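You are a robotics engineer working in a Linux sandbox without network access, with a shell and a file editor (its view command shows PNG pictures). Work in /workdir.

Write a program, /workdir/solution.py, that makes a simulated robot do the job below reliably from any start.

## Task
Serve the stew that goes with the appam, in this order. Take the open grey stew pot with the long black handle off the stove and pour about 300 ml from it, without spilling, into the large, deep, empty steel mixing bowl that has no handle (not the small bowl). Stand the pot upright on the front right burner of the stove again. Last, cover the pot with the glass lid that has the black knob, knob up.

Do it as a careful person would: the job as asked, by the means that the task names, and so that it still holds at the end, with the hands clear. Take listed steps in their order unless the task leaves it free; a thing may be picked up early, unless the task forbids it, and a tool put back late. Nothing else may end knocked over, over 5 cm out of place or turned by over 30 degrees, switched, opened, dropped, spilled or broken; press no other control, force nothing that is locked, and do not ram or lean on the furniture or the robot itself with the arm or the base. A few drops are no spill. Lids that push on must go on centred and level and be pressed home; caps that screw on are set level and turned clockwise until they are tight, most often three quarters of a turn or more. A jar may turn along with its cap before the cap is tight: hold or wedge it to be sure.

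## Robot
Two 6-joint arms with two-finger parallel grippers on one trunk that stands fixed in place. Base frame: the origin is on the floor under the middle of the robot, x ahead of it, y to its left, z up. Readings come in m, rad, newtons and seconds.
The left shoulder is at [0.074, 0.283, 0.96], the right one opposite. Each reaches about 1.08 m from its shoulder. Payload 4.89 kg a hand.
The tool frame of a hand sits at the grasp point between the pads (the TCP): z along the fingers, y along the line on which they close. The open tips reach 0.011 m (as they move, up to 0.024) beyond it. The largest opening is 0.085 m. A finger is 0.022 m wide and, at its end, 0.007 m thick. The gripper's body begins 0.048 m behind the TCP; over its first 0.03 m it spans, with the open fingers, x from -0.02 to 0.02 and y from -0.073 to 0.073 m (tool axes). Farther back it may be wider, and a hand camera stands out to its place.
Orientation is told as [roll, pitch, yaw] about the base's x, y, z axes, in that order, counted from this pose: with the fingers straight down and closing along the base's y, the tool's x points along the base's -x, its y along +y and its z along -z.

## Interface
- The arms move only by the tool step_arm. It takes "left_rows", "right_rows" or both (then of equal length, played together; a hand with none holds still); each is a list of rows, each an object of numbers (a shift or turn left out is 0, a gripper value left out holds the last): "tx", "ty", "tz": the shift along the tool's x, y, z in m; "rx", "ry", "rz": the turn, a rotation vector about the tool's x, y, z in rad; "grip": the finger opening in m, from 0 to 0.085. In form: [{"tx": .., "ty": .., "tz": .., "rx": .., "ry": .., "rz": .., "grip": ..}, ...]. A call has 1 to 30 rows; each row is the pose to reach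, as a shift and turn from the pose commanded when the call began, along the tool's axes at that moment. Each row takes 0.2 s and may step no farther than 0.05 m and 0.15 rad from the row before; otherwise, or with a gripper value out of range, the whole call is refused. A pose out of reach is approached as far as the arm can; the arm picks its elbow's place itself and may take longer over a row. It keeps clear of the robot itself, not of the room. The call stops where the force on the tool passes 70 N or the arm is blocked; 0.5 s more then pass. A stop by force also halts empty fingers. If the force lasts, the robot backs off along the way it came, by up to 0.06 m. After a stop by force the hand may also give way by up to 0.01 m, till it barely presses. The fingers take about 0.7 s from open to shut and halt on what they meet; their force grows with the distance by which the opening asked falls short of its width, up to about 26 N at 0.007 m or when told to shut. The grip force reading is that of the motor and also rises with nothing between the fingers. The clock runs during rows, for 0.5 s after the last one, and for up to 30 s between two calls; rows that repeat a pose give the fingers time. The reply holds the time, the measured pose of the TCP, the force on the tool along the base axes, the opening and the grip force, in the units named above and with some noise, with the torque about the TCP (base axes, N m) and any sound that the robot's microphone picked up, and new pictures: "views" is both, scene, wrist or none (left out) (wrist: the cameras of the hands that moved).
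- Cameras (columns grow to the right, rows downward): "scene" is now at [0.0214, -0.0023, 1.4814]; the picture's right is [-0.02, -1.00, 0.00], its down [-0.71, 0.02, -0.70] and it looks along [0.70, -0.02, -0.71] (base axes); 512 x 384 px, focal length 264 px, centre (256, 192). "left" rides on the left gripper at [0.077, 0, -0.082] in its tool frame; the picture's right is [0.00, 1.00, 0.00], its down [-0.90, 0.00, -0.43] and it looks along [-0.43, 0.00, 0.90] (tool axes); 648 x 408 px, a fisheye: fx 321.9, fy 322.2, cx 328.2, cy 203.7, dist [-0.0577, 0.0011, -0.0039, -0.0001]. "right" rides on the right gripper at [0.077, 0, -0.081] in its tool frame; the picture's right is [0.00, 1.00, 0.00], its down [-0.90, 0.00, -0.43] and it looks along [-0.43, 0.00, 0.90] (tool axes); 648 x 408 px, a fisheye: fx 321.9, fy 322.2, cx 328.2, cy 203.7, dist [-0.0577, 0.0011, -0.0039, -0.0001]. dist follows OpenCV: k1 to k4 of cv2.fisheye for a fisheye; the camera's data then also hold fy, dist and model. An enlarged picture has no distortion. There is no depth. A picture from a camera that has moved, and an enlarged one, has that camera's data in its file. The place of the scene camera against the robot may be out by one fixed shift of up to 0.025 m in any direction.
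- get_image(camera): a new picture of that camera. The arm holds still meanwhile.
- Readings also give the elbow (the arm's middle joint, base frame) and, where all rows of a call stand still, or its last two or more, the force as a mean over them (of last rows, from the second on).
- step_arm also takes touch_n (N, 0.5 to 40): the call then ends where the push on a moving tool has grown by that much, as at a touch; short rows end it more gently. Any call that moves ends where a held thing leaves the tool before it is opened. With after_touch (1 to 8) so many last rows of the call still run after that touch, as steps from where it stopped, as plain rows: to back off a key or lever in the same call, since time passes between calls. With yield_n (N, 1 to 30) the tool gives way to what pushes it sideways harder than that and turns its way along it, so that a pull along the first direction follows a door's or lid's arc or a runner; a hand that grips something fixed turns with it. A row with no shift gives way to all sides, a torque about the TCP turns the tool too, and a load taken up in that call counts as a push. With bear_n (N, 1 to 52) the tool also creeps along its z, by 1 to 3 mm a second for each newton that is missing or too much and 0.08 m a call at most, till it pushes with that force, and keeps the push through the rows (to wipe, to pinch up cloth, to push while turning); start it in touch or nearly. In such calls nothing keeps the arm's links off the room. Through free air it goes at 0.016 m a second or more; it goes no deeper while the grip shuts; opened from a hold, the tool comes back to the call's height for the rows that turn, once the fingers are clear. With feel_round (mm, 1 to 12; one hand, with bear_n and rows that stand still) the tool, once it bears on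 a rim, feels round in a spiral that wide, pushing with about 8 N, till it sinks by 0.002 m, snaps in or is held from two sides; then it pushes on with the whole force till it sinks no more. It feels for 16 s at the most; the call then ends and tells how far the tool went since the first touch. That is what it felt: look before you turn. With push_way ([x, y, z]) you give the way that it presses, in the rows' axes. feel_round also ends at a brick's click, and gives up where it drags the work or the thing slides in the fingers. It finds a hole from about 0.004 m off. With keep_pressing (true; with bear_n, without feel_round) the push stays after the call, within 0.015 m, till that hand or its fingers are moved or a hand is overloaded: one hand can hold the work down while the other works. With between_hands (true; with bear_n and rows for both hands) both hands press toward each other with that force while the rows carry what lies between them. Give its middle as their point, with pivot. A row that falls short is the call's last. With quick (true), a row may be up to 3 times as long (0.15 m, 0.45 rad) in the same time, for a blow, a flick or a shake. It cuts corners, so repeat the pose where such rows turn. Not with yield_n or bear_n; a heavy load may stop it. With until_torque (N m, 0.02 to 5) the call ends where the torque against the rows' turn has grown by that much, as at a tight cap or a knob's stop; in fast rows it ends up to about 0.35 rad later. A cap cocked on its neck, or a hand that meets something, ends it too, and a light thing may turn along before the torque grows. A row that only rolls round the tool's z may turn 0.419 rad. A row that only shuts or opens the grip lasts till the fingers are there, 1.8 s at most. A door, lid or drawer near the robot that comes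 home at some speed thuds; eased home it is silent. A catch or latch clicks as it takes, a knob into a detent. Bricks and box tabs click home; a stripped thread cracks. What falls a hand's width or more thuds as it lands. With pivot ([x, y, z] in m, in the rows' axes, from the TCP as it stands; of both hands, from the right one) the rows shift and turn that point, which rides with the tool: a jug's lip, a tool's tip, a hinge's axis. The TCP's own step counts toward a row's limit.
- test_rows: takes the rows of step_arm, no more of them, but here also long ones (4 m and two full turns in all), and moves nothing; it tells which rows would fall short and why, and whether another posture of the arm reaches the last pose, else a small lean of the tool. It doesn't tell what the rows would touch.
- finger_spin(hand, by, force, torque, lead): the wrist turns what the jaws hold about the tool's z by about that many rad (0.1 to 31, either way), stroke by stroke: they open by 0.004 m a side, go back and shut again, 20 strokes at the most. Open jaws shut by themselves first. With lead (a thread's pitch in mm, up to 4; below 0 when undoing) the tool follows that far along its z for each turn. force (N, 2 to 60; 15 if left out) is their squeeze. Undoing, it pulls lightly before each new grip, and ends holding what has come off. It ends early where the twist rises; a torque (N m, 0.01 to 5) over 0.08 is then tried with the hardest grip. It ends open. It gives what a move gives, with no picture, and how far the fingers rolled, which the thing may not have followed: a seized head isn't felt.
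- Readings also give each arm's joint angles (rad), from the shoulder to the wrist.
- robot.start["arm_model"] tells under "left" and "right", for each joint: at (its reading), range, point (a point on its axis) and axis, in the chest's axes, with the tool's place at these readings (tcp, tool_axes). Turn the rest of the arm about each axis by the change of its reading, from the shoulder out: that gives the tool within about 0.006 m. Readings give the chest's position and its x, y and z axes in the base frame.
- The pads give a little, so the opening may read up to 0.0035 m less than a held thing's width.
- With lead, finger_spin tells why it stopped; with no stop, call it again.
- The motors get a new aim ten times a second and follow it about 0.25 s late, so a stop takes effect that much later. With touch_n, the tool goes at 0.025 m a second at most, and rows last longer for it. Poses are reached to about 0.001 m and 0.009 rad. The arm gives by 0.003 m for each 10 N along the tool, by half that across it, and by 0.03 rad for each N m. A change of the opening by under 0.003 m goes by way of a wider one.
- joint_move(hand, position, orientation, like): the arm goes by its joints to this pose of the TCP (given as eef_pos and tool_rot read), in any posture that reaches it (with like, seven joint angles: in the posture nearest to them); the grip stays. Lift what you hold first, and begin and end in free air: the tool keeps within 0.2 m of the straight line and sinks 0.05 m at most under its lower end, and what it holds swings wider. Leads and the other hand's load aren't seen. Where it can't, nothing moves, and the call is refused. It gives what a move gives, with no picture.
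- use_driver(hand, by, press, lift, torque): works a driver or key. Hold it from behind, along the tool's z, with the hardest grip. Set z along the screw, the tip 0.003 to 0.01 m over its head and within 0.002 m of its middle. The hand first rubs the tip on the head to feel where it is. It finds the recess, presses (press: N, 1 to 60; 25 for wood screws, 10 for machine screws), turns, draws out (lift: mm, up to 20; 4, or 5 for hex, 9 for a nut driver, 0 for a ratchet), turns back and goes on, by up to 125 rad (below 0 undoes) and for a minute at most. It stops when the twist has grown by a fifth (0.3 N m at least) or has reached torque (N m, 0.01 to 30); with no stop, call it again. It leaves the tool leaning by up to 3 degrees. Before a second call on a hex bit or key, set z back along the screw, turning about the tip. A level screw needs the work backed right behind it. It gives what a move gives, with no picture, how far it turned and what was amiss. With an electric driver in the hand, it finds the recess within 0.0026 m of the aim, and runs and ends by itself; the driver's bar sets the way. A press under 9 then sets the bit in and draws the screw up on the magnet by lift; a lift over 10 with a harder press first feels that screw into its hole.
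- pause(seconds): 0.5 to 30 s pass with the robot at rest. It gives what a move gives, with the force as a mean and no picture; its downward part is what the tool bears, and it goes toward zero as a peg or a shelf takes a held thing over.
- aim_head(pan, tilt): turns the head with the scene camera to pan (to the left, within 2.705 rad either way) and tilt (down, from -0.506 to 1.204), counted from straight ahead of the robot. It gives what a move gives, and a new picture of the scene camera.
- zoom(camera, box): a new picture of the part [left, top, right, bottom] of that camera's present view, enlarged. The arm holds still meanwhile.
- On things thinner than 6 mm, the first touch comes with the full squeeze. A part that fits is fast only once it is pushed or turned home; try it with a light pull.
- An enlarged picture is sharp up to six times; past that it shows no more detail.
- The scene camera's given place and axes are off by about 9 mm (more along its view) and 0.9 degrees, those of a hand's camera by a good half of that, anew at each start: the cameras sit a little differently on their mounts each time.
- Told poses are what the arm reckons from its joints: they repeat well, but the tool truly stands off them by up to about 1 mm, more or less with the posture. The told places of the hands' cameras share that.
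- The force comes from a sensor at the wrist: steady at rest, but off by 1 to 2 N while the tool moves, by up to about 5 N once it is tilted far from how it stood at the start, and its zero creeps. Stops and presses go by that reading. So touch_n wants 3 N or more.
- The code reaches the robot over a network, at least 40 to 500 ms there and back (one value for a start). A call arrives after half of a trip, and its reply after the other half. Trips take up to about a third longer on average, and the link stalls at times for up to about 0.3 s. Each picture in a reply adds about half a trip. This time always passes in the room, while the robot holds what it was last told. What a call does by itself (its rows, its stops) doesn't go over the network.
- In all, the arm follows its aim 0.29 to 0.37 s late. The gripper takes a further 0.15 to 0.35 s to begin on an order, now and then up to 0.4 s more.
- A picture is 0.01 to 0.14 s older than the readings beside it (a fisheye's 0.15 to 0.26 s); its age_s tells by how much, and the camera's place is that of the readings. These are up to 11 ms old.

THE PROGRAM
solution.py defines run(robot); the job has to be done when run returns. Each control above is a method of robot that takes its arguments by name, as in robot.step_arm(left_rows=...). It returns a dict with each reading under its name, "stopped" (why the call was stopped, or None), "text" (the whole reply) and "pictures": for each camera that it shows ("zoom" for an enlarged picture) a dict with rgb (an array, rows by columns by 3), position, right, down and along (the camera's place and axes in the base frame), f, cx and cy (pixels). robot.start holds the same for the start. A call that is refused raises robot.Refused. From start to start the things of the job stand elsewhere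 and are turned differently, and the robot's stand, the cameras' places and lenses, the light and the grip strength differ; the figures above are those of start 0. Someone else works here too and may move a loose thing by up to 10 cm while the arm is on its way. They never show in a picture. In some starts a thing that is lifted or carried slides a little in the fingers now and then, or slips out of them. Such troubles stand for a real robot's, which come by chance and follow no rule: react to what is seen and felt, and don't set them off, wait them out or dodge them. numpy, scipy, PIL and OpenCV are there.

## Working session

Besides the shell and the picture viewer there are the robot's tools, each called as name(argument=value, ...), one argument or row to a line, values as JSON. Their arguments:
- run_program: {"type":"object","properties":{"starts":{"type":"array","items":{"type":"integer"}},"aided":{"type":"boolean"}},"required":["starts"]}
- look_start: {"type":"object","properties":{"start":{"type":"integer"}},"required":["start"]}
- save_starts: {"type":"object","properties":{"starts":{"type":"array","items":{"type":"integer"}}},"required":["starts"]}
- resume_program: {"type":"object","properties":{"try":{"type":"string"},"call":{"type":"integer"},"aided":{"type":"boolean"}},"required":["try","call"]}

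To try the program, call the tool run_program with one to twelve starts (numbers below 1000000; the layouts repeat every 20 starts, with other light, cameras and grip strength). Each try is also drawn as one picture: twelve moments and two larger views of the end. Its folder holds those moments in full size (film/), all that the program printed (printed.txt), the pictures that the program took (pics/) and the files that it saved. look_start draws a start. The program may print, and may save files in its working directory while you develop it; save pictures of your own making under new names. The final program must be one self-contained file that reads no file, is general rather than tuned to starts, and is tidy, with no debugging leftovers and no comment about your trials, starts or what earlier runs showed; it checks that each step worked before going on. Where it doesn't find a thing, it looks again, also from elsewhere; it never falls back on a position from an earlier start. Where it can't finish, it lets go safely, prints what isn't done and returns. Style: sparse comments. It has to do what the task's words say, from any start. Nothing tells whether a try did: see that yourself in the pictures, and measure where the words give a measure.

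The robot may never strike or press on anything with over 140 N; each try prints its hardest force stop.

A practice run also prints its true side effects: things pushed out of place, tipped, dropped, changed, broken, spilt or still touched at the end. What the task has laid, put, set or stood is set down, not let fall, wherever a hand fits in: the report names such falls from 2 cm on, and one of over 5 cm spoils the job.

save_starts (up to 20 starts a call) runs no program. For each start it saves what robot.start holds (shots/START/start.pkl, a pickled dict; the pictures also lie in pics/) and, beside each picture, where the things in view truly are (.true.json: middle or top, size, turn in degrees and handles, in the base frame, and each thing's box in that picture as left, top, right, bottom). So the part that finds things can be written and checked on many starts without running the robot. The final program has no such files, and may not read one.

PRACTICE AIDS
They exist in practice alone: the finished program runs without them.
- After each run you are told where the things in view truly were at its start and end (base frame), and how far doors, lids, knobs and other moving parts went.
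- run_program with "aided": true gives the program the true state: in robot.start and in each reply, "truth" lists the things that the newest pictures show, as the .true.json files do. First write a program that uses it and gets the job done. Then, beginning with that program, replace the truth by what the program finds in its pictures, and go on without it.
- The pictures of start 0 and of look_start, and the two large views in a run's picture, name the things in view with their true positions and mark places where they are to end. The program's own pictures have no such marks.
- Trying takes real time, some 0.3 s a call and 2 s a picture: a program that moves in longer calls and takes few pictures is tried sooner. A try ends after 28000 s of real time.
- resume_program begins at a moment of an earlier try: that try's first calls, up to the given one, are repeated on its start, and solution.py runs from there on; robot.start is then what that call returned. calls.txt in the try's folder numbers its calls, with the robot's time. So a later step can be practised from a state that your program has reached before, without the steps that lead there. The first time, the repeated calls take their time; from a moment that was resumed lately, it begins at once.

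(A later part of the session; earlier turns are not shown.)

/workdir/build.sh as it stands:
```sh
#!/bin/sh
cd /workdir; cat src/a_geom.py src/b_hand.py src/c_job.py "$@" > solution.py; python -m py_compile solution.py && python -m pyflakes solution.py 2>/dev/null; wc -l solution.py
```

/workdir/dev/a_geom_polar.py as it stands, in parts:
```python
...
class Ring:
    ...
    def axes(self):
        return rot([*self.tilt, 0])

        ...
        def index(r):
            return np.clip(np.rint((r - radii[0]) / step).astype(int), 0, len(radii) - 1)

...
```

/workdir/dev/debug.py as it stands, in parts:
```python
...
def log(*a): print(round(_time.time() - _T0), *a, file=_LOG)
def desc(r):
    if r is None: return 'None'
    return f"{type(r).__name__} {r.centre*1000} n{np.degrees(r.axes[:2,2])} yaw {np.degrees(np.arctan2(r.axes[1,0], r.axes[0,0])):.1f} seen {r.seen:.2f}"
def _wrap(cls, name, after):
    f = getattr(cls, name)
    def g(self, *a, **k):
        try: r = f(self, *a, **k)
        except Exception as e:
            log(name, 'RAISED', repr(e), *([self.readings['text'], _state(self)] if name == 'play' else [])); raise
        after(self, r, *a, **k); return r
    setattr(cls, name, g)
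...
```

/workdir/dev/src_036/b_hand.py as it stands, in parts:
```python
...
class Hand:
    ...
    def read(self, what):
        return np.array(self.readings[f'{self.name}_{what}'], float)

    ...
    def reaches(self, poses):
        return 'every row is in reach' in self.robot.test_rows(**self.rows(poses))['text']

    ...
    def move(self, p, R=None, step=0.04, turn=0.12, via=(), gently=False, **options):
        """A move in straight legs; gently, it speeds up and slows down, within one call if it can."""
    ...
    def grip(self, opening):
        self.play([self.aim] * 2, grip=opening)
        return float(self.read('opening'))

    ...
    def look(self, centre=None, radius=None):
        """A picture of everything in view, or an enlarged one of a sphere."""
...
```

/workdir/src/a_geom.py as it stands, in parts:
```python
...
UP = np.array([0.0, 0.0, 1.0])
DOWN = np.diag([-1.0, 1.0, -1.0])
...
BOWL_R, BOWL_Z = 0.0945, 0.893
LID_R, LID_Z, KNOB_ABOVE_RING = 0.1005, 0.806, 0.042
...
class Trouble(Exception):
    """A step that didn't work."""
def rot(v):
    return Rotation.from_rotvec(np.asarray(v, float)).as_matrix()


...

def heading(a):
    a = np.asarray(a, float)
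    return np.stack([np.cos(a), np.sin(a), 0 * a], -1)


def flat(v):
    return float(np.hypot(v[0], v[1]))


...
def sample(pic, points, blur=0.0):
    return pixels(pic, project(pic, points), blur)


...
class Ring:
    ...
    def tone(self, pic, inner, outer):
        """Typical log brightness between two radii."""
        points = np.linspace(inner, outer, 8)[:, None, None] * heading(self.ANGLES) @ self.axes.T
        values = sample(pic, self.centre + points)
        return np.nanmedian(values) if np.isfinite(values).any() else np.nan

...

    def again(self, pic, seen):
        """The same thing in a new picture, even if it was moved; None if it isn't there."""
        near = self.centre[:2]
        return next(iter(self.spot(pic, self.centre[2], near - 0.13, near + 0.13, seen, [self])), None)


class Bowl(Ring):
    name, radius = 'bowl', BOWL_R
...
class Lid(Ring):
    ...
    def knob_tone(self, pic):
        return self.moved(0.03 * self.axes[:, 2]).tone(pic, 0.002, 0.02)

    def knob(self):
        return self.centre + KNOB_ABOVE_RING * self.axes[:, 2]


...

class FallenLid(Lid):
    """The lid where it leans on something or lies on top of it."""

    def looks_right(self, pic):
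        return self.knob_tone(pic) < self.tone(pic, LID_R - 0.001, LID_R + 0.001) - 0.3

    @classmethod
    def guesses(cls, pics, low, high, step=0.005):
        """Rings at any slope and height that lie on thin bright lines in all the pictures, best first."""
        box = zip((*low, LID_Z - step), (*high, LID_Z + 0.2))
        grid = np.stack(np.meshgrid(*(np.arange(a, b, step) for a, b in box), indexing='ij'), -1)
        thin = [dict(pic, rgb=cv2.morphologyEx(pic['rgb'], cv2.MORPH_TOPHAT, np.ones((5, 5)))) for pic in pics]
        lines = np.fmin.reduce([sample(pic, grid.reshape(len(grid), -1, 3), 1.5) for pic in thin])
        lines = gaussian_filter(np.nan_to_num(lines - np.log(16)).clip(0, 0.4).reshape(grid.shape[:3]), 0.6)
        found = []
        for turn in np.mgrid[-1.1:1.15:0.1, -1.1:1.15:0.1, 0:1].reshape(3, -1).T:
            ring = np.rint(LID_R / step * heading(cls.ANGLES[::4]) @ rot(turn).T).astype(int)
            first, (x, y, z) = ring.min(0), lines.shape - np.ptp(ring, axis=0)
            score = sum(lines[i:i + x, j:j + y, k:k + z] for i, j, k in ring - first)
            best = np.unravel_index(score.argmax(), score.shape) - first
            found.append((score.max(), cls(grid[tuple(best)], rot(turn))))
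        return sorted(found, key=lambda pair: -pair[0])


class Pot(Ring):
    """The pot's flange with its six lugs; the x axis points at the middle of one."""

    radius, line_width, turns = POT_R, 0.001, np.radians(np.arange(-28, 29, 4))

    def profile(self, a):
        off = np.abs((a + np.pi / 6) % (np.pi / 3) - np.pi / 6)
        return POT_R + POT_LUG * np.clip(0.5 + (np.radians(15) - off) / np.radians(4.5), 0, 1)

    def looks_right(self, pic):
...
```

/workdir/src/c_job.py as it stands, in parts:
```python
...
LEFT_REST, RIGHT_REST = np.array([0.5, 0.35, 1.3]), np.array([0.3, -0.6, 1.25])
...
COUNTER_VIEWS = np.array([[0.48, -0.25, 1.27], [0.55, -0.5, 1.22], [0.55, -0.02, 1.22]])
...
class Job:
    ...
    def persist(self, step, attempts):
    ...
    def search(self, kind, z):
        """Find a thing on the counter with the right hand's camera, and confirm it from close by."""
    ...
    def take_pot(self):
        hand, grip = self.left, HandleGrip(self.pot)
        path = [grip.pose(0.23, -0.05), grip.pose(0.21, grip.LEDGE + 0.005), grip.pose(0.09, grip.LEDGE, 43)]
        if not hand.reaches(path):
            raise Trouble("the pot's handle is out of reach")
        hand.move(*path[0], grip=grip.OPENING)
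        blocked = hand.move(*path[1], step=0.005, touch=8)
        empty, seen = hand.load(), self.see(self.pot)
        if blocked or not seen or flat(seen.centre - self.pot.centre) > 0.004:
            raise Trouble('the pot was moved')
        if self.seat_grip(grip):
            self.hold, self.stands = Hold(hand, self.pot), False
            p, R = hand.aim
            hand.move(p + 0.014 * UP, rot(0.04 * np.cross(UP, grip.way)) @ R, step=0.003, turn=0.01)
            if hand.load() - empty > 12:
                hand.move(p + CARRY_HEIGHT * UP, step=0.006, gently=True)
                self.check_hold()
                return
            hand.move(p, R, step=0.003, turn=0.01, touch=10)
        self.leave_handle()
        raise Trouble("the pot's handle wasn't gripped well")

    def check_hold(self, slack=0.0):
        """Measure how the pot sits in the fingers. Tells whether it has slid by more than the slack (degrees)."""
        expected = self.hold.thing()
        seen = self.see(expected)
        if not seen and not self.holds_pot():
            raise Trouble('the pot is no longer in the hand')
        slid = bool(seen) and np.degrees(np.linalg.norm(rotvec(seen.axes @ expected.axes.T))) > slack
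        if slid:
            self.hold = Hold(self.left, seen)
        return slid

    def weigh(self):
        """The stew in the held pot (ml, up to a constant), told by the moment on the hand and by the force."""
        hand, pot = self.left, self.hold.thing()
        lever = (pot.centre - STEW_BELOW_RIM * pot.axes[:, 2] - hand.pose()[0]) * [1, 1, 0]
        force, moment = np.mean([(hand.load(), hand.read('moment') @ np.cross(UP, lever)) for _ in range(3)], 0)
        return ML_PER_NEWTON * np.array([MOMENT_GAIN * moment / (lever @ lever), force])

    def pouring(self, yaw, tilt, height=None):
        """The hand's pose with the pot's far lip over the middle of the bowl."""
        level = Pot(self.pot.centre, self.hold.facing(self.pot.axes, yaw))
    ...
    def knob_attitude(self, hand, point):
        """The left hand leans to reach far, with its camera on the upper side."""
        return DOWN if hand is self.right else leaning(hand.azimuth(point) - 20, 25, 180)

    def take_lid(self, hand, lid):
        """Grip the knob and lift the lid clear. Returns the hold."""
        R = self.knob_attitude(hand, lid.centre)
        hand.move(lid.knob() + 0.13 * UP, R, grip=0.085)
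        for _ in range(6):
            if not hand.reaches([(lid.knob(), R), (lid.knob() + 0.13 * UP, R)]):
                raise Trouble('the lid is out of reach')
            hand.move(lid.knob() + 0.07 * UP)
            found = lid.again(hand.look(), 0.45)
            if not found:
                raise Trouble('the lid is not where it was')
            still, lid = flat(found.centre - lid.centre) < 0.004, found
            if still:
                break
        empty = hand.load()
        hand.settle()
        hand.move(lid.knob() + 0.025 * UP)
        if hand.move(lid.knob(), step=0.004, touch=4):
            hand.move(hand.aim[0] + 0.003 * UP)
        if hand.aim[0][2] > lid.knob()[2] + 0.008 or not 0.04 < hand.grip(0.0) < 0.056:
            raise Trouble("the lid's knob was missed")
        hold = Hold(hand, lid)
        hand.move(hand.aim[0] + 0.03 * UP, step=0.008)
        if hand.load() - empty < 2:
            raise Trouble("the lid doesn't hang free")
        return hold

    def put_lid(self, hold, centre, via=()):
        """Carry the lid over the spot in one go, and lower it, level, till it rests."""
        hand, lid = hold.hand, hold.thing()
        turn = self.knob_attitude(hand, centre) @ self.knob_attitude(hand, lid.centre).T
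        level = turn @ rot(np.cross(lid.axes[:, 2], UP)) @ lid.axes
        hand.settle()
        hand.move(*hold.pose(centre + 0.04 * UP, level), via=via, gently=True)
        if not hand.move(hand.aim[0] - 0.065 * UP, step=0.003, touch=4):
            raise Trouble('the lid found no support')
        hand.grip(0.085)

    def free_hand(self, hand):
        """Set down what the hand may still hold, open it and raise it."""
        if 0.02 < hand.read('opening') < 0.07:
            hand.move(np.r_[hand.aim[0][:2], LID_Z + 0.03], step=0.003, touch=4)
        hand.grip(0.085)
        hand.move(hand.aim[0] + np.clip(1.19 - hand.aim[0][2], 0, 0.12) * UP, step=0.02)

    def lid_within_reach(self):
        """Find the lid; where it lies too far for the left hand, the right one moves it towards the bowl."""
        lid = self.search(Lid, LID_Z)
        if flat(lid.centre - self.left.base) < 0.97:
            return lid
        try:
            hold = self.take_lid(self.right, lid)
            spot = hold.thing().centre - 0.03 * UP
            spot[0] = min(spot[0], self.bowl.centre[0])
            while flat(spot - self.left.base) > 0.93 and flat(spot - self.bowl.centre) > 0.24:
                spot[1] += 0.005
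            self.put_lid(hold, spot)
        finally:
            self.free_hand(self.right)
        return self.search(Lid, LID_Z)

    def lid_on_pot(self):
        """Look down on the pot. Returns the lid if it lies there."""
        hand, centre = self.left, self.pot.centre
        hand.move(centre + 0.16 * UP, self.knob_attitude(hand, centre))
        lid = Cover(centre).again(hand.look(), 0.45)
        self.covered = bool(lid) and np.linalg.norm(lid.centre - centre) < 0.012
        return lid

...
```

```bash
cd /workdir; export OMP_NUM_THREADS=1; python - <<'E'
def sub(p, pairs):
    s=open(p).read()
    for a,b in pairs:
        assert s.count(a)==1, a
        s=s.replace(a,b)
    open(p,'w').write(s)
s=open('src/a_geom.py').read()
i,j=s.index('class FallenLid'),s.index('class Pot(Ring)')
s=s[:i]+'''class FallenLid(Lid):
    """The lid where it leans on something or lies on top of it."""

    def looks_right(self, pic):
        return self.knob_tone(pic) < self.tone(pic, LID_R - 0.001, LID_R + 0.001) - 0.3

    def approach(self):
        return self.axes[:, 2]

    def find(self, pic, reach=0.015, tilt=0.05):
        return super().find(pic, reach, tilt)

    @classmethod
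    def guesses(cls, pics, low, high, step=0.005):
        """Rings of any slope and height that lie on thin bright lines in all the pictures, best first."""
        edges = [np.arange(a, b, step) for a, b in zip((*low, LID_Z - step), (*high, LID_Z + 0.18))]
        grid = np.stack(np.meshgrid(*edges, indexing='ij'), -1)
        thin = [dict(pic, rgb=cv2.morphologyEx(pic['rgb'], cv2.MORPH_TOPHAT, np.ones((5, 5)))) for pic in pics]
        lines = np.fmin.reduce([sample(pic, grid.reshape(len(grid), -1, 3), 1.5) for pic in thin])
        lines = gaussian_filter(np.nan_to_num(lines - np.log(16)).clip(0, 0.4).reshape(grid.shape[:3]), 0.6)
        scored = []
        for turn in np.mgrid[-1:1.05:0.1, -1:1.05:0.1, 0:1].reshape(3, -1).T:
            if flat(turn) < 1.05:
                ring = np.rint(LID_R / step * heading(cls.ANGLES[::4]) @ rot(turn).T).astype(int)
                first, (x, y, z) = ring.min(0), lines.shape - np.ptp(ring, axis=0)
                score = sum(lines[i:i + x, j:j + y, k:k + z] for i, j, k in ring - first)
                best = np.unravel_index(score.argmax(), score.shape) - first
                scored.append((score.max(), cls(grid[tuple(best)], rot(turn))))
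        rings = [ring for _, ring in sorted(scored, key=lambda pair: -pair[0])]
        return [ring for i, ring in enumerate(rings) if all(flat(ring.centre - r.centre) > 0.02 for r in rings[:i])]


'''+s[j:]
open('src/a_geom.py','w').write(s)
sub('src/a_geom.py', [
('''    def knob(self):
''','''    def approach(self):
        """The side from which the knob is gripped."""
        return UP

    def knob(self):
'''),
('''def heading(a):
''','''def tilting(way):
    """The least turn that takes straight up to this direction."""
    return rot(np.cross(UP, way) / np.sinc(np.arccos(min(1.0, way[2])) / np.pi))


def heading(a):
''')])
sub('src/c_job.py', [
('''        R = self.knob_attitude(hand, lid.centre)
        hand.move(lid.knob() + 0.13 * UP, R, grip=0.085)
        for _ in range(6):
            if not hand.reaches([(lid.knob(), R), (lid.knob() + 0.13 * UP, R)]):
                raise Trouble('the lid is out of reach')
            hand.move(lid.knob() + 0.07 * UP)
''','''        out = lid.approach()
        R = tilting(out) @ self.knob_attitude(hand, lid.centre)
        hand.move(lid.knob() + 0.13 * out, R, grip=0.085)
        for _ in range(6):
            if not hand.reaches([(lid.knob(), R), (lid.knob() + 0.13 * UP, R)]):
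                raise Trouble('the lid is out of reach')
            hand.move(lid.knob() + 0.07 * out)
'''),
('''        hand.move(lid.knob() + 0.025 * UP)
        if hand.move(lid.knob(), step=0.004, touch=4):
            hand.move(hand.aim[0] + 0.003 * UP)
        if hand.aim[0][2] > lid.knob()[2] + 0.008 or not''','''        hand.move(lid.knob() + 0.025 * out)
        if hand.move(lid.knob(), step=0.004, touch=4):
            hand.move(hand.aim[0] + 0.003 * out)
        if (hand.aim[0] - lid.knob()) @ out > 0.008 or not'''),
("turn @ rot(np.cross(lid.axes[:, 2], UP)) @ lid.axes", "turn @ tilting(lid.axes[:, 2]).T @ lid.axes"),
('''open it and raise it."""''','''open it and draw it back."""'''),
('''        hand.move(hand.aim[0] + np.clip(1.19 - hand.aim[0][2], 0, 0.12) * UP, step=0.02)
''','''        p, R = hand.aim
        hand.move(p - np.clip(1.19 - p[2], 0, 0.12) * R[:, 2], step=0.02)

    def fallen_lid(self):
        hand, pics = self.right, []
        for view in COUNTER_VIEWS:
            hand.move(view, DOWN)
            pics.append(hand.look())
        for guess in FallenLid.guesses(pics, (0.35, -0.7), (0.9, 0.2))[:5]:
            if any(lid.seen > 0.6 and lid.looks_right(pic) for pic in pics for lid in [guess.find(pic)]):
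                hand.move(guess.centre + 0.22 * UP, DOWN)
                lid = guess.again(hand.look(), 0.6)
                if lid:
                    return lid
        raise Trouble("the lid wasn't found")

    def find_lid(self):
        """Find the lid on the counter; where it has fallen against something, first lay it beside the bowl."""
        try:
            return self.search(Lid, LID_Z)
        except Trouble:
            hand, lid = self.right, self.fallen_lid()
        try:
            hold = self.take_lid(hand, lid)
            high, spot = hand.aim[0] + 0.06 * UP, np.r_[self.bowl.centre[:2] - [0, 0.26], LID_Z]
            self.put_lid(hold, spot, [high, np.r_[spot[:2], high[2]]])
        finally:
            self.free_hand(hand)
        return self.search(Lid, LID_Z)
'''),
('''        lid = self.search(Lid, LID_Z)
        if flat''','''        lid = self.find_lid()
        if flat'''),
])
E
cat > dev/drop.py <<'E'


# ---- practice only: resume at cover_pot, drop the lid at chosen places
_wrap(Job, 'fallen_lid', lambda j, r: log('FALLEN', desc(r)))
_g = FallenLid.guesses.__func__
def _guesses(cls, *a):
    r = _g(cls, *a); log('GUESSES', *('\n      ' + desc(x) for x in r[:5])); return r
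FallenLid.guesses = classmethod(_guesses)
def run(robot):
    robot.start['pictures']['right'] = robot.get_image(camera='right')['pictures']['right']
    j = Job(robot)
    j.left.mount = np.r_[-0.0039, -0.0022, 0.0139, np.radians([0, .2, -.2])]
    j.right.mount = np.r_[-0.0032, -0.0013, 0.0039, np.radians([.3, -.3, -.1])]
    j.pot, j.bowl, j.poured = Pot([0.8414, 0.2996, 1.03]), Bowl([0.5825, 0.0067, BOWL_Z]), 300
    for dx, dy in DROPS:
        try:
            lid = j.persist(j.lid_within_reach, 3)
            j.right.move(RIGHT_REST, DOWN)
            hold = j.take_lid(j.left, lid)
            start = j.left.aim[0]
            j.left.move(np.r_[j.bowl.centre[:2] + [dx, dy], start[2] + 0.11], via=[start + 0.1 * UP], gently=True)
            log('DROP', dx, dy); print('drop', dx, dy)
            j.left.grip(0.085); j.free_hand(j.left); j.lid_on_pot()
        except j.troubles as t:
            print('gave up', t); return
    j.persist(j.cover_pot, 3)
    print('covered', j.covered)
DROPS = [(0.02, -0.15), (0.03, -0.11), (0.0, -0.04), (0.08, -0.12)]
E
./build.sh dev/debug.py dev/drop.py
```

```text
1078 solution.py
```

resume_program(
  try="042_start118",
  call=110,
)

```text
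start 118: the program crashed; ended at 628 s after 237 calls; force stops 0; side effects: stew lid was dropped, not set down; picture: runs/044_start118/film.png
truly, at the start (base frame, m): stew pot middle [0.793, 0.304, 0.985], turned -90.0 degrees; steel mixing bowl middle [0.589, 0.002, 0.847], turned 168.0 degrees; large glass lid middle [0.591, -0.32, 0.829], turned -160.0 degrees; front right burner knob middle [0.666, 0.29, 0.854], turned to 0.0 degrees (shut 0.0, open 150.0); back right burner knob middle [0.666, 0.41, 0.854], turned to 0.0 degrees (shut 0.0, open 150.0)
truly, at the end (base frame, m): stew pot middle [0.808, 0.311, 0.985], turned -94.0 degrees; steel mixing bowl middle [0.589, 0.001, 0.847], turned 169.0 degrees; front right burner top [0.842, 0.3, 0.941], turned -90.0 degrees; large glass lid middle [0.664, -0.114, 0.879], turned -135.0 degrees; pan support middle [0.842, 0.298, 0.917], turned -43.0 degrees; burner head middle [0.842, 0.3, 0.909], turned 48.0 degrees; appam pan middle [0.878, -0.035, 0.826], turned -90.0 degrees; batter pot middle [0.85, -0.29, 0.846], turned -90.0 degrees; pan support middle [1.077, 0.3, 0.916], turned -60.0 degrees; burner head middle [1.077, 0.3, 0.909], turned 0.0 degrees; front right burner knob middle [0.666, 0.29, 0.854], turned to 0.0 degrees (shut 0.0, open 150.0); back right burner knob middle [0.666, 0.41, 0.854], turned to 0.0 degrees (shut 0.0, open 150.0); top drawer middle [0.758, -0.18, 0.681], slid to 0.0 (shut 0.0, open 0.475); steel tumbler middle [1.003, -0.145, 0.848], turned -90.0 degrees; fluted dinner plate middle [0.808, 0.671, 0.949], turned -90.0 degrees; ladle middle [0.988, -0.305, 0.836], turned 82.0 degrees
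truly, parts that move: front right burner knob turns from 0 (shut) to 150 (open) degrees: 0 at the start, 0 to 0 on the way, 0 at the end; back right burner knob turns from 0 (shut) to 150 (open) degrees: 0 at the start, 0 to 0 on the way, 0 at the end; back left burner knob turns from 0 (shut) to 150 (open) degrees: 150 at the start, 150 to 150 on the way, 150 at the end; top drawer slides from 0 (shut) to 475 (open) mm: 0 at the start, 0 to 0 on the way, 0 at the end; second drawer slides from 0 (shut) to 475 (open) mm: 0 at the start, 0 to 0 on the way, 0 at the end
drop 0.02 -0.15
drop 0.03 -0.11
drop 0.0 -0.04
drop 0.08 -0.12
Trouble: the lid wasn't found
Trouble: the lid wasn't found
Trouble: the lid wasn't found
Traceback (most recent call last):
  File "solution.py", line 948, in find_lid
    return self.search(Lid, LID_Z)
           ~~~~~~~~~~~^^^^^^^^^^^^
  File "solution.py", line 1021, in g
    try: r = f(self, *a, **k)
             ~^^^^^^^^^^^^^^^
  File "solution.py", line 601, in search
    raise Trouble(f"the {kind.name} wasn't found")
<run_path>.Trouble: the lid wasn't found

During handling of the above exception, another exception occurred:

Traceback (most recent call last):
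  File "solution.py", line 1076, in run
    j.persist(j.cover_pot, 3)
    ~~~~~~~~~^^^^^^^^^^^^^^^^
  File "solution.py", line 576, in persist
    return step()
  File "solution.py", line 1021, in g
    try: r = f(self, *a, **k)
             ~^^^^^^^^^^^^^^^
  File "solution.py", line 998, in cover_pot
    lid = self.lid_within_reach()
  File "solution.py", line 961, in lid_within_reach
    lid = self.find_lid()
  File "solution.py", line 950, in find_lid
    hand, lid = self.right, self.fallen_lid()
                            ~~~~~~~~~~~~~~~^^
  File "solution.py", line 1021, in g
    try: r = f(self, *a, **k)
             ~^^^^^^^^^^^^^^^
  File "solution.py", line 943, in fallen_lid
    raise Trouble("the lid wasn't found")
<run_path>.Trouble: the lid wasn't found
```

```bash
cd /workdir; ./build.sh; grep -n -A6 'GUESSES' runs/044_start118/log.txt | cut -c1-160 | head -80; grep -n 'FALLEN\|DROP\|RAISED\|DONE' runs/044_start118/log.txt | cut -c1-170; ls runs/044_start118 | tr '\n' ' '
```

```text
1007 solution.py
60:125 GUESSES 
61-      FallenLid [ 605. -130.  861.] n[  5.4 -32.3] yaw 1.7 seen 0.00 
62-      FallenLid [ 720. -595.  891.] n[47.9  9.6] yaw -9.6 seen 0.00 
63-      FallenLid [575.   0. 891.] n[0. 0.] yaw 0.0 seen 0.00 
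64-      FallenLid [755. -80. 866.] n[21.7 21.7] yaw -4.8 seen 0.00 
65-      FallenLid [ 795. -215.  881.] n[44.6 -9.9] yaw 7.7 seen 0.00
66-126     find FallenLid [ 605. -130.  861.] n[  5.4 -32.3] yaw 1.7 seen 0.00 -> FallenLid [ 603.8 -128.4  856.6] n[  3.7 -29.9] yaw 0.7 seen 0.72
--
153:317 GUESSES 
154-      FallenLid [ 620. -115.  861.] n[ 10.7 -32.1] yaw 3.4 seen 0.00 
155-      FallenLid [ 720. -595.  891.] n[47.9  9.6] yaw -9.6 seen 0.00 
156-      FallenLid [ 795. -215.  881.] n[44.6 -9.9] yaw 7.7 seen 0.00 
157-      FallenLid [ 825. -595.  896.] n[-44.2 -14.7] yaw -11.3 seen 0.00 
158-      FallenLid [740.  20. 856.] n[27.4  5.5] yaw -1.6 seen 0.00
159-317     find FallenLid [ 620. -115.  861.] n[ 10.7 -32.1] yaw 3.4 seen 0.00 -> FallenLid [ 621.3 -112.8  857.1] n[  8.6 -30.6] yaw 2.1 seen 0.72
--
247:499 GUESSES 
248-      FallenLid [ 550. -145.  856.] n[ -5.5 -27.4] yaw -1.4 seen 0.00 
249-      FallenLid [ 720. -590.  891.] n[47.9  9.6] yaw -9.6 seen 0.00 
250-      FallenLid [ 550. -185.  896.] n[ 20. -40.] yaw 9.2 seen 0.00 
251-      FallenLid [575.   0. 906.] n[11.4  0. ] yaw 0.0 seen 0.00 
252-      FallenLid [650. -50. 891.] n[48.1 -4.8] yaw 4.9 seen 0.00
253-499     find FallenLid [ 550. -145.  856.] n[ -5.5 -27.4] yaw -1.4 seen 0.00 -> FallenLid [ 552.1 -144.5  851.5] n[ -7.  -27.2] yaw -2.1 seen 0.74
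--
345:683 GUESSES 
346-      FallenLid [ 655. -105.  861.] n[ 16.2 -27.1] yaw 4.4 seen 0.00 
347-      FallenLid [ 720. -595.  891.] n[47.9  9.6] yaw -9.6 seen 0.00 
348-      FallenLid [ 795. -215.  881.] n[44.6 -9.9] yaw 7.7 seen 0.00 
349-      FallenLid [575.   0. 886.] n[0. 0.] yaw 0.0 seen 0.00 
350-      FallenLid [ 825. -605.  891.] n[-42.9 -23.8] yaw -18.1 seen 0.00
351-683     find FallenLid [ 655. -105.  861.] n[ 16.2 -27.1] yaw 4.4 seen 0.00 -> FallenLid [ 658.3 -102.7  855.2] n[ 17.8 -26. ] yaw 5.2 seen 0.63
--
397:762 GUESSES 
398-      FallenLid [ 660. -105.  856.] n[ 16.2 -27.1] yaw 4.4 seen 0.00 
399-      FallenLid [ 720. -595.  891.] n[47.9  9.6] yaw -9.6 seen 0.00 
400-      FallenLid [ 800. -220.  881.] n[44.6 -9.9] yaw 7.7 seen 0.00 
401-      FallenLid [575.   0. 886.] n[0. 0.] yaw 0.0 seen 0.00 
402-      FallenLid [570.  35. 926.] n[16.2 27.1] yaw -4.4 seen 0.00
403-762     find FallenLid [ 660. -105.  856.] n[ 16.2 -27.1] yaw 4.4 seen 0.00 -> FallenLid [ 659.3 -101.6  853.6] n[ 17.5 -26.2] yaw 5.0 seen 0.64
--
448:849 GUESSES 
449-      FallenLid [ 660. -105.  856.] n[ 16.2 -27.1] yaw 4.4 seen 0.00 
450-      FallenLid [ 720. -595.  891.] n[47.9  9.6] yaw -9.6 seen 0.00 
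451-      FallenLid [ 825. -610.  891.] n[-42.9 -23.8] yaw -18.1 seen 0.00 
452-      FallenLid [575.  -5. 896.] n[ 5.7 -5.7] yaw 0.3 seen 0.00 
453-      FallenLid [ 790. -540.  876.] n[ 35.3 -25.2] yaw 12.1 seen 0.00
454-849     find FallenLid [ 660. -105.  856.] n[ 16.2 -27.1] yaw 4.4 seen 0.00 -> FallenLid [ 659.3 -101.7  854.6] n[ 17.6 -26. ] yaw 5.0 seen 0.55
11:15 DONE search Lid [ 591.1 -319.1  806. ] n[0. 0.] yaw 0.0 seen 0.00 300
26:38 DONE take_lid  300
28:40 DROP 0.02 -0.15
32:44 DONE free_hand None 300
39:57 DONE lid_on_pot None 300
53:96 search RAISED Trouble("the lid wasn't found")
73:141 FALLEN FallenLid [ 603.  -128.2  857.9] n[  3.2 -29.6] yaw 0.4 seen 0.79
87:172 DONE take_lid  300
91:184 DONE put_lid None 300
94:188 DONE free_hand None 300
105:209 DONE search Lid [ 584.1 -252.6  806. ] n[0. 0.] yaw 0.0 seen 0.00 300
120:246 DONE take_lid  300
122:251 DROP 0.03 -0.11
126:258 DONE free_hand None 300
133:268 DONE lid_on_pot None 300
146:290 search RAISED Trouble("the lid wasn't found")
165:327 FALLEN FallenLid [ 619.8 -113.9  859.8] n[  8.7 -30.3] yaw 2.1 seen 0.71
180:348 DONE take_lid  300
184:360 DONE put_lid None 300
187:363 DONE free_hand None 300
199:387 DONE search Lid [ 583.9 -253.   806. ] n[0. 0.] yaw 0.0 seen 0.00 300
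214:417 DONE take_lid  300
216:422 DROP 0.0 -0.04
220:428 DONE free_hand None 300
227:437 DONE lid_on_pot None 300
240:468 search RAISED Trouble("the lid wasn't found")
259:508 FALLEN FallenLid [ 552.  -146.7  854.3] n[ -6.6 -28.3] yaw -2.0 seen 0.79
273:531 DONE take_lid  300
277:543 DONE put_lid None 300
280:549 DONE free_hand None 300
290:562 DONE search Lid [ 580.9 -253.5  806. ] n[0. 0.] yaw 0.0 seen 0.00 300
305:599 DONE take_lid  300
307:604 DROP 0.08 -0.12
311:611 DONE free_hand None 300
318:621 DONE lid_on_pot None 300
325:627 DONE lid_on_pot None 300
338:656 search RAISED Trouble("the lid wasn't found")
369:695 fallen_lid RAISED Trouble("the lid wasn't found")
370:695 cover_pot RAISED Trouble("the lid wasn't found")
378:710 DONE lid_on_pot None 300
390:732 search RAISED Trouble("the lid wasn't found")
421:775 fallen_lid RAISED Trouble("the lid wasn't found")
422:775 cover_pot RAISED Trouble("the lid wasn't found")
429:789 DONE lid_on_pot None 300
441:820 search RAISED Trouble("the lid wasn't found")
473:866 fallen_lid RAISED Trouble("the lid wasn't found")
474:866 cover_pot RAISED Trouble("the lid wasn't found")
calls.txt film film.png log.txt p01_right.pkl p02_right.pkl p03_left.pkl p04_left.pkl p05_right.pkl p06_right.pkl p07_right.pkl p08_right.pkl p09_right.pkl p10_right.pkl p11_right.pkl p12_right.pkl p13_right.pkl p14_right.pkl p15_left.pkl p16_left.pkl p17_right.pkl p18_right.pkl p19_right.pkl p20_right.pkl p21_right.pkl p22_right.pkl p23_right.pkl p24_right.pkl p25_right.pkl p26_right.pkl p27_left.pkl p28_left.pkl p29_right.pkl p30_right.pkl p31_right.pkl p32_right.pkl p33_right.pkl p34_right.pkl p35_right.pkl p36_right.pkl p37_right.pkl p38_right.pkl p39_left.pkl p40_left.pkl p41_left.pkl p42_right.pkl p43_right.pkl p44_right.pkl p45_right.pkl p46_right.pkl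 p47_right.pkl p48_right.pkl p49_left.pkl p50_right.pkl p51_right.pkl p52_right.pkl p53_right.pkl p54_right.pkl p55_right.pkl p56_right.pkl p57_left.pkl p58_right.pkl p59_right.pkl p60_right.pkl p61_right.pkl p62_right.pkl p63_right.pkl p64_right.pkl pics printed.txt solution.py 
```

View /workdir/runs/044_start118/film.png

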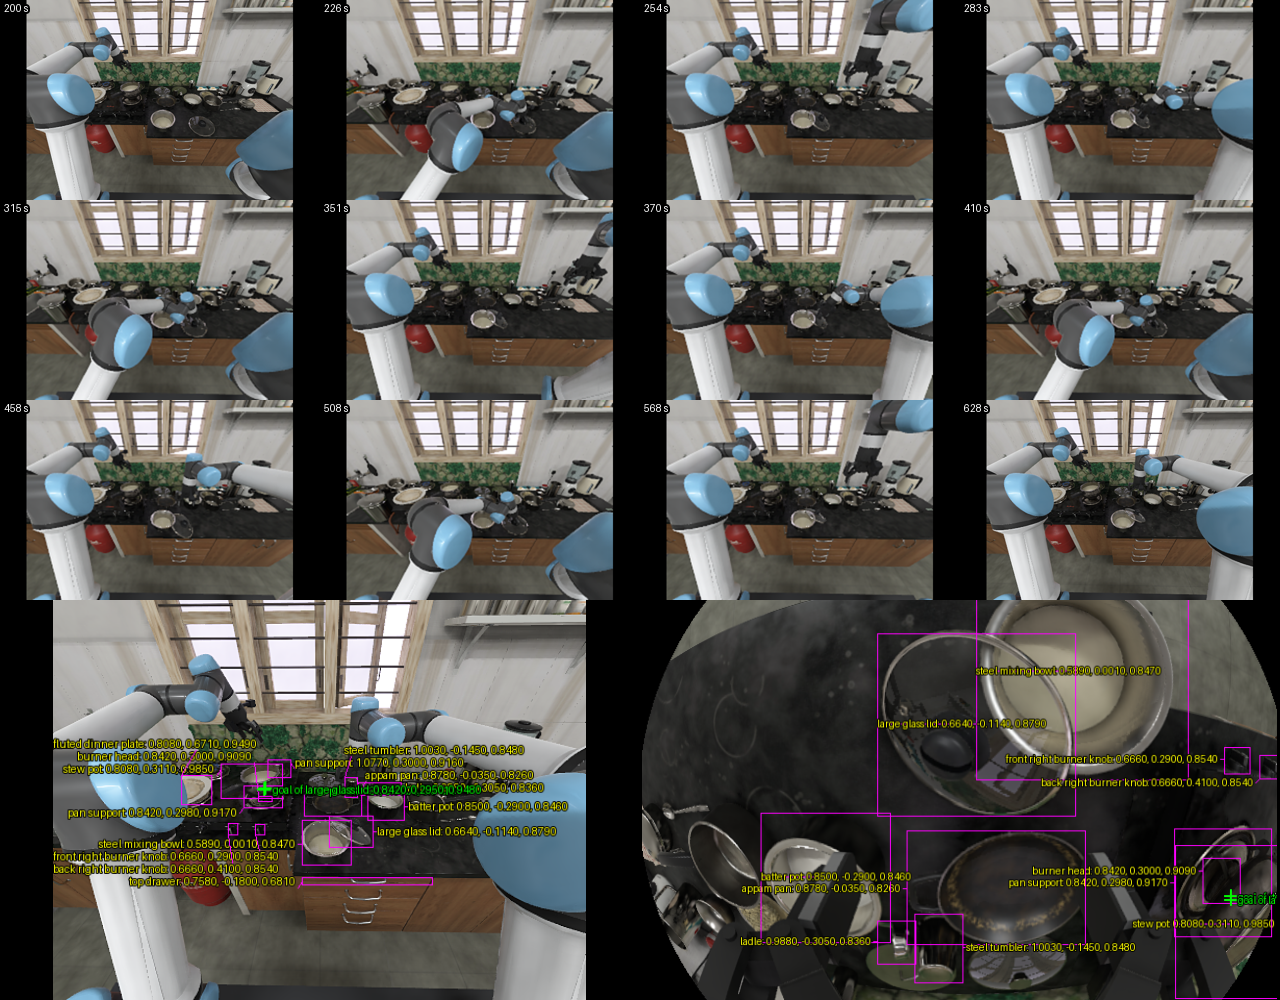

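```bash
cd /workdir; sed -n '351,369p;403,412p' runs/044_start118/log.txt | cut -c1-170; sed -n '66,87p' runs/044_start118/log.txt | cut -c1-200
```

```text
683     find FallenLid [ 655. -105.  861.] n[ 16.2 -27.1] yaw 4.4 seen 0.00 -> FallenLid [ 658.3 -102.7  855.2] n[ 17.8 -26. ] yaw 5.2 seen 0.63
688   play 5 None None False right t556.1 p[ 653.8 -103.3 1080.9] F[ 0.3 -0.9 -0.4] M[ 0.1  0.  -0. ] open 85.1 ff 0 sag [-1.2  1.7 -0.1] [-0.3 -0.   0.3] q[0.3 0.4 0.  1
692   look p48_right
692     find FallenLid [ 655. -105.  861.] n[ 16.2 -27.1] yaw 4.4 seen 0.00 -> FallenLid [ 656.1 -103.1  857.4] n[ 16.4 -26.7] yaw 4.4 seen 0.50
692     find FallenLid [592.5  21.5 861. ] n[0. 0.] yaw 0.0 seen 0.00 -> FallenLid [587.1  15.9 854.6] n[-1.8  1.4] yaw 0.0 seen 0.51
692   again None
693     find FallenLid [ 720. -595.  891.] n[47.9  9.6] yaw -9.6 seen 0.00 -> FallenLid [ 669.7 -520.8  959.7] n[48.6  8.5] yaw -10.2 seen 0.37
693     find FallenLid [ 720. -595.  891.] n[47.9  9.6] yaw -9.6 seen 0.00 -> FallenLid [ 654.3 -544.9  993.2] n[47.9  8.8] yaw -9.5 seen 0.26
693     find FallenLid [ 720. -595.  891.] n[47.9  9.6] yaw -9.6 seen 0.00 -> FallenLid [ 689.3 -512.5  938.7] n[48.1  7.7] yaw -9.7 seen 0.19
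693     find FallenLid [ 795. -215.  881.] n[44.6 -9.9] yaw 7.7 seen 0.00 -> FallenLid [ 753.  -201.6  929.8] n[44.5 -9.9] yaw 7.6 seen 0.17
694     find FallenLid [ 795. -215.  881.] n[44.6 -9.9] yaw 7.7 seen 0.00 -> FallenLid [ 756.8 -223.2  924. ] n[45.3 -5.9] yaw 7.9 seen 0.21
694     find FallenLid [ 795. -215.  881.] n[44.6 -9.9] yaw 7.7 seen 0.00 -> FallenLid [ 752.9 -162.8  940.9] n[43.3 -9.2] yaw 6.8 seen 0.26
694     find FallenLid [575.   0. 886.] n[0. 0.] yaw 0.0 seen 0.00 -> FallenLid [577.4   7.6 874. ] n[-6.6  5.6] yaw 0.3 seen 0.36
694     find FallenLid [575.   0. 886.] n[0. 0.] yaw 0.0 seen 0.00 -> FallenLid [588.1   1.  879.5] n[-0.4  0. ] yaw 0.0 seen 0.23
695     find FallenLid [575.   0. 886.] n[0. 0.] yaw 0.0 seen 0.00 -> FallenLid [580.4  10.8 871.4] n[-2.2 10.2] yaw 0.3 seen 0.26
695     find FallenLid [ 825. -605.  891.] n[-42.9 -23.8] yaw -18.1 seen 0.00 -> FallenLid [ 822.5 -585.6  898.5] n[-42.7 -18.5] yaw -16.5 seen 0.12
695     find FallenLid [ 825. -605.  891.] n[-42.9 -23.8] yaw -18.1 seen 0.00 -> FallenLid [ 827.7 -604.6  888.1] n[-45.2 -23.5] yaw -22.2 seen 0.12
695     find FallenLid [ 825. -605.  891.] n[-42.9 -23.8] yaw -18.1 seen 0.00 -> FallenLid [ 822.7 -597.2  901.3] n[-41.5 -27.5] yaw -17.4 seen 0.09
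695 fallen_lid RAISED Trouble("the lid wasn't found")
762     find FallenLid [ 660. -105.  856.] n[ 16.2 -27.1] yaw 4.4 seen 0.00 -> FallenLid [ 659.3 -101.6  853.6] n[ 17.5 -26.2] yaw 5.0 seen 0.64
768   play 6 None None False right t591.8 p[ 658.8 -103.2 1075.4] F[ 0.1 -0.4  0.2] M[0.1 0.  0. ] open 85.1 ff 0 sag [-1.2  1.8 -0.6] [-0.3 -0.   0.3] q[0.3 0.4 0.  1.2 
773   look p56_right
773     find FallenLid [ 660. -105.  856.] n[ 16.2 -27.1] yaw 4.4 seen 0.00 -> FallenLid [ 655.9 -103.4  857.6] n[ 16.6 -26.6] yaw 4.5 seen 0.53
773     find FallenLid [591.5   9.5 856. ] n[0. 0.] yaw 0.0 seen 0.00 -> FallenLid [586.8  15.8 854.1] n[-1.6  0.9] yaw 0.0 seen 0.54
773   again None
773     find FallenLid [ 720. -595.  891.] n[47.9  9.6] yaw -9.6 seen 0.00 -> FallenLid [ 656.9 -508.8  974.2] n[47.9  9. ] yaw -9.5 seen 0.24
774     find FallenLid [ 720. -595.  891.] n[47.9  9.6] yaw -9.6 seen 0.00 -> FallenLid [ 658.2 -551.2  985.8] n[47.8  9.5] yaw -9.5 seen 0.27
774     find FallenLid [ 720. -595.  891.] n[47.9  9.6] yaw -9.6 seen 0.00 -> FallenLid [ 697.2 -547.3  927.3] n[47.7  8.4] yaw -9.3 seen 0.19
774     find FallenLid [ 800. -220.  881.] n[44.6 -9.9] yaw 7.7 seen 0.00 -> FallenLid [ 762.6 -236.3  914.1] n[ 44.4 -10.5] yaw 7.6 seen 0.15
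126     find FallenLid [ 605. -130.  861.] n[  5.4 -32.3] yaw 1.7 seen 0.00 -> FallenLid [ 603.8 -128.4  856.6] n[  3.7 -29.9] yaw 0.7 seen 0.72
133   play 5 None None False right t268.1 p[ 602.7 -128.3 1080.7] F[-0.1 -0.4 -0.4] M[ 0.1 -0.  -0. ] open 85.1 ff 0 sag [-2.3  1.7 -0.3] [-0.   0.2  0.2] q[0.3 0.3 0.  1.4 1.7 1.6 0.3]
141   look p11_right
141     find FallenLid [ 605. -130.  861.] n[  5.4 -32.3] yaw 1.7 seen 0.00 -> FallenLid [ 603.  -128.2  857.9] n[  3.2 -29.6] yaw 0.4 seen 0.79
141     find FallenLid [ 608.5 -123.5  861. ] n[0. 0.] yaw 0.0 seen 0.00 -> FallenLid [ 603.5 -129.6  860.9] n[-1.6 -1.8] yaw -0.0 seen 0.24
141     find FallenLid [593.5  -0.5 861. ] n[0. 0.] yaw 0.0 seen 0.00 -> FallenLid [591.2  18.1 858.3] n[-1.7  2.2] yaw 0.0 seen 0.54
141   again FallenLid [ 603.  -128.2  857.9] n[  3.2 -29.6] yaw 0.4 seen 0.79
141 FALLEN FallenLid [ 603.  -128.2  857.9] n[  3.2 -29.6] yaw 0.4 seen 0.79
144   play 5 0.085 None False right t270.6 p[ 609.9 -214.8 1004.7] F[0.7 2.  1.1] M[-0.3  0.1  0.1] open 85.1 ff 0 sag [-2.7  2.2 -0.2] [ 0.1  0.  -0.1] q[-0.1  0.2  0.   1.7  1.8  1.  -0.1]
144   reaches True 
146   play 2 None None False right t272.0 p[ 606.8 -184.7  953.1] F[1.6 2.  1. ] M[-0.3  0.2  0.1] open 85.1 ff 0 sag [-2.4  1.4 -0.5] [-0.1  0.  -0.1] q[-0.   0.3  0.   1.8  2.   1.  -0.1]
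150   look p12_right
151     find FallenLid [ 603.  -128.2  857.9] n[  3.2 -29.6] yaw 0.4 seen 0.79 -> FallenLid [ 602.4 -128.6  859.6] n[  2.5 -30.4] yaw 0.1 seen 0.79
151     find FallenLid [621.5 -61.7 857.9] n[0. 0.] yaw 0.0 seen 0.00 -> FallenLid [609.5 -75.9 860.3] n[-2.3 -2.6] yaw -0.1 seen 0.29
151   again FallenLid [ 602.4 -128.6  859.6] n[  2.5 -30.4] yaw 0.1 seen 0.79
154   load -1.09 274.8 [1.34, 1.87, 1.09] [-0.26, 0.16, 0.09]
156   play 2 None None False right t276.8 p[ 606.3 -164.3  916.6] F[0.8 2.  0.7] M[-0.2  0.1  0.1] open 85.1 ff 0 sag [ 0.7 -0.6  0.1] [-0.1  0.  -0.1] q[-0.   0.3  0.   1.9  2.1  1.  -0. ]
159   play 7 None 4 False right t278.9 p[ 604.6 -151.2  895. ] F[1.2 1.5 1.3] M[-0.2  0.2  0.1] open 85.1 ff 0 sag [ 0.4 -0.4 -0.1] [-0.1  0.1 -0.1] q[0.  0.4 0.  1.9 2.2 1.  0. ]
162   play 2 0.0 None False right t281.1 p[ 604.6 -151.4  895.3] F[-2.3  0.   7.9] M[-1.   0.3 -0.2] open 49.2 ff 40 sag [ 0.4 -0.6  0.2] [-0.1  0.   0.2] q[ 0.   0.4  0.   1.9  2.2  1.  -0. ]
165   play 4 None None False right t282.7 p[ 604.4 -151.8  925.1] F[ 1.2  2.  -3.1] M[-0.3  0.2  0.1] open 49.2 ff 40 sag [ 0.2 -1.  -0. ] [-0.3  0.   0.3] q[ 0.   0.3  0.   1.8  2.1  1.  -0. ]
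172   load 2.92 284.9 [1.3, 2.0, -2.92] [-0.33, 0.16, 0.07]
172 DONE take_lid  300
```

```bash
cd /workdir; python - <<'E'
p='src/c_job.py'
s=open(p).read()
old=s[s.index("    def fallen_lid(self):"):s.index("    def find_lid(self):")]
new='''    def fallen_lid(self):
        """Find the lid at any slope from all the views together, and confirm it from close by."""
        hand, pics = self.right, []
        for view in COUNTER_VIEWS:
            hand.move(view, DOWN)
            pics.append(hand.look())
        for guess in FallenLid.guesses(pics, (0.35, -0.7), (0.9, 0.2))[:5]:
            if any(guess.again(pic, 0.45) for pic in pics):
                hand.move(guess.centre + 0.22 * UP, DOWN)
                lid = guess.again(hand.look(), 0.45)
                if lid:
                    return lid
        raise Trouble("the lid wasn't found")

'''
s=s.replace(old,new)
open(p,'w').write(s)
p='src/a_geom.py'
s=open(p).read()
old='''    @classmethod
    def guesses(cls'''
new='''    def again(self, pic, seen):
        lid = self.find(pic)
        near = np.linalg.norm(lid.centre - self.centre) < 0.03
        return lid if near and lid.seen > seen and lid.looks_right(pic) else None

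    @classmethod
    def guesses(cls'''
assert old in s
open(p,'w').write(s.replace(old,new))
p='dev/drop.py'
s=open(p).read()
s=s.replace("DROPS = [(0.02, -0.15), (0.03, -0.11), (0.0, -0.04), (0.08, -0.12)]","DROPS = [(0.08, -0.12), (0.015, 0.0)]")
s=s.replace("    j.persist(j.cover_pot, 3)\n","    try: j.persist(j.cover_pot, 2)\n    except j.troubles: pass\n")
open(p,'w').write(s)
E
./build.sh dev/debug.py dev/drop.py
```

```text
1085 solution.py
```

resume_program(
  try="042_start118",
  call=110,
)

```text
start 118: the program ran to its end; ended at 384 s after 108 calls; force stops 0; side effects: none; picture: runs/045_start118/film.png
truly, at the start (base frame, m): stew pot middle [0.793, 0.304, 0.985], turned -90.0 degrees; steel mixing bowl middle [0.589, 0.002, 0.847], turned 168.0 degrees; large glass lid middle [0.591, -0.32, 0.829], turned -160.0 degrees; front right burner knob middle [0.666, 0.29, 0.854], turned to 0.0 degrees (shut 0.0, open 150.0); back right burner knob middle [0.666, 0.41, 0.854], turned to 0.0 degrees (shut 0.0, open 150.0)
truly, at the end (base frame, m): stew pot middle [0.808, 0.311, 0.985], turned -94.0 degrees; steel mixing bowl middle [0.588, 0.003, 0.847], turned 169.0 degrees; front right burner top [0.842, 0.3, 0.941], turned -90.0 degrees; large glass lid middle [0.681, -0.106, 0.878], turned -149.0 degrees; pan support middle [0.842, 0.298, 0.917], turned -43.0 degrees; burner head middle [0.842, 0.3, 0.909], turned 48.0 degrees; batter pot middle [0.85, -0.29, 0.846], turned -90.0 degrees; pan support middle [1.077, 0.3, 0.916], turned -60.0 degrees; burner head middle [1.077, 0.3, 0.909], turned 0.0 degrees; front right burner knob middle [0.666, 0.29, 0.854], turned to 0.0 degrees (shut 0.0, open 150.0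); back right burner knob middle [0.666, 0.41, 0.854], turned to 0.0 degrees (shut 0.0, open 150.0); appam pan middle [0.878, -0.035, 0.826], turned -90.0 degrees; top drawer middle [0.758, -0.18, 0.681], slid to 0.0 (shut 0.0, open 0.475); steel tumbler middle [1.003, -0.145, 0.848], turned -90.0 degrees; ladle middle [0.988, -0.305, 0.836], turned 82.0 degrees; fluted dinner plate middle [0.808, 0.671, 0.949], turned -90.0 degrees
truly, parts that move: front right burner knob turns from 0 (shut) to 150 (open) degrees: 0 at the start, 0 to 0 on the way, 0 at the end; back right burner knob turns from 0 (shut) to 150 (open) degrees: 0 at the start, 0 to 0 on the way, 0 at the end; back left burner knob turns from 0 (shut) to 150 (open) degrees: 150 at the start, 150 to 150 on the way, 150 at the end; top drawer slides from 0 (shut) to 475 (open) mm: 0 at the start, 0 to 0 on the way, 0 at the end; second drawer slides from 0 (shut) to 475 (open) mm: 0 at the start, 0 to 0 on the way, 0 at the end
drop 0.08 -0.12
Trouble: the lid doesn't hang free
Trouble: right hand: stopped in row 4 (right hand): the held thing left the tool; the commanded pose is now the measured one
Trouble: right hand: stopped in row 9 (right hand): the held thing left the tool; the commanded pose is now the measured one
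gave up right hand: stopped in row 9 (right hand): the held thing left the tool; the commanded pose is now the measured one
```

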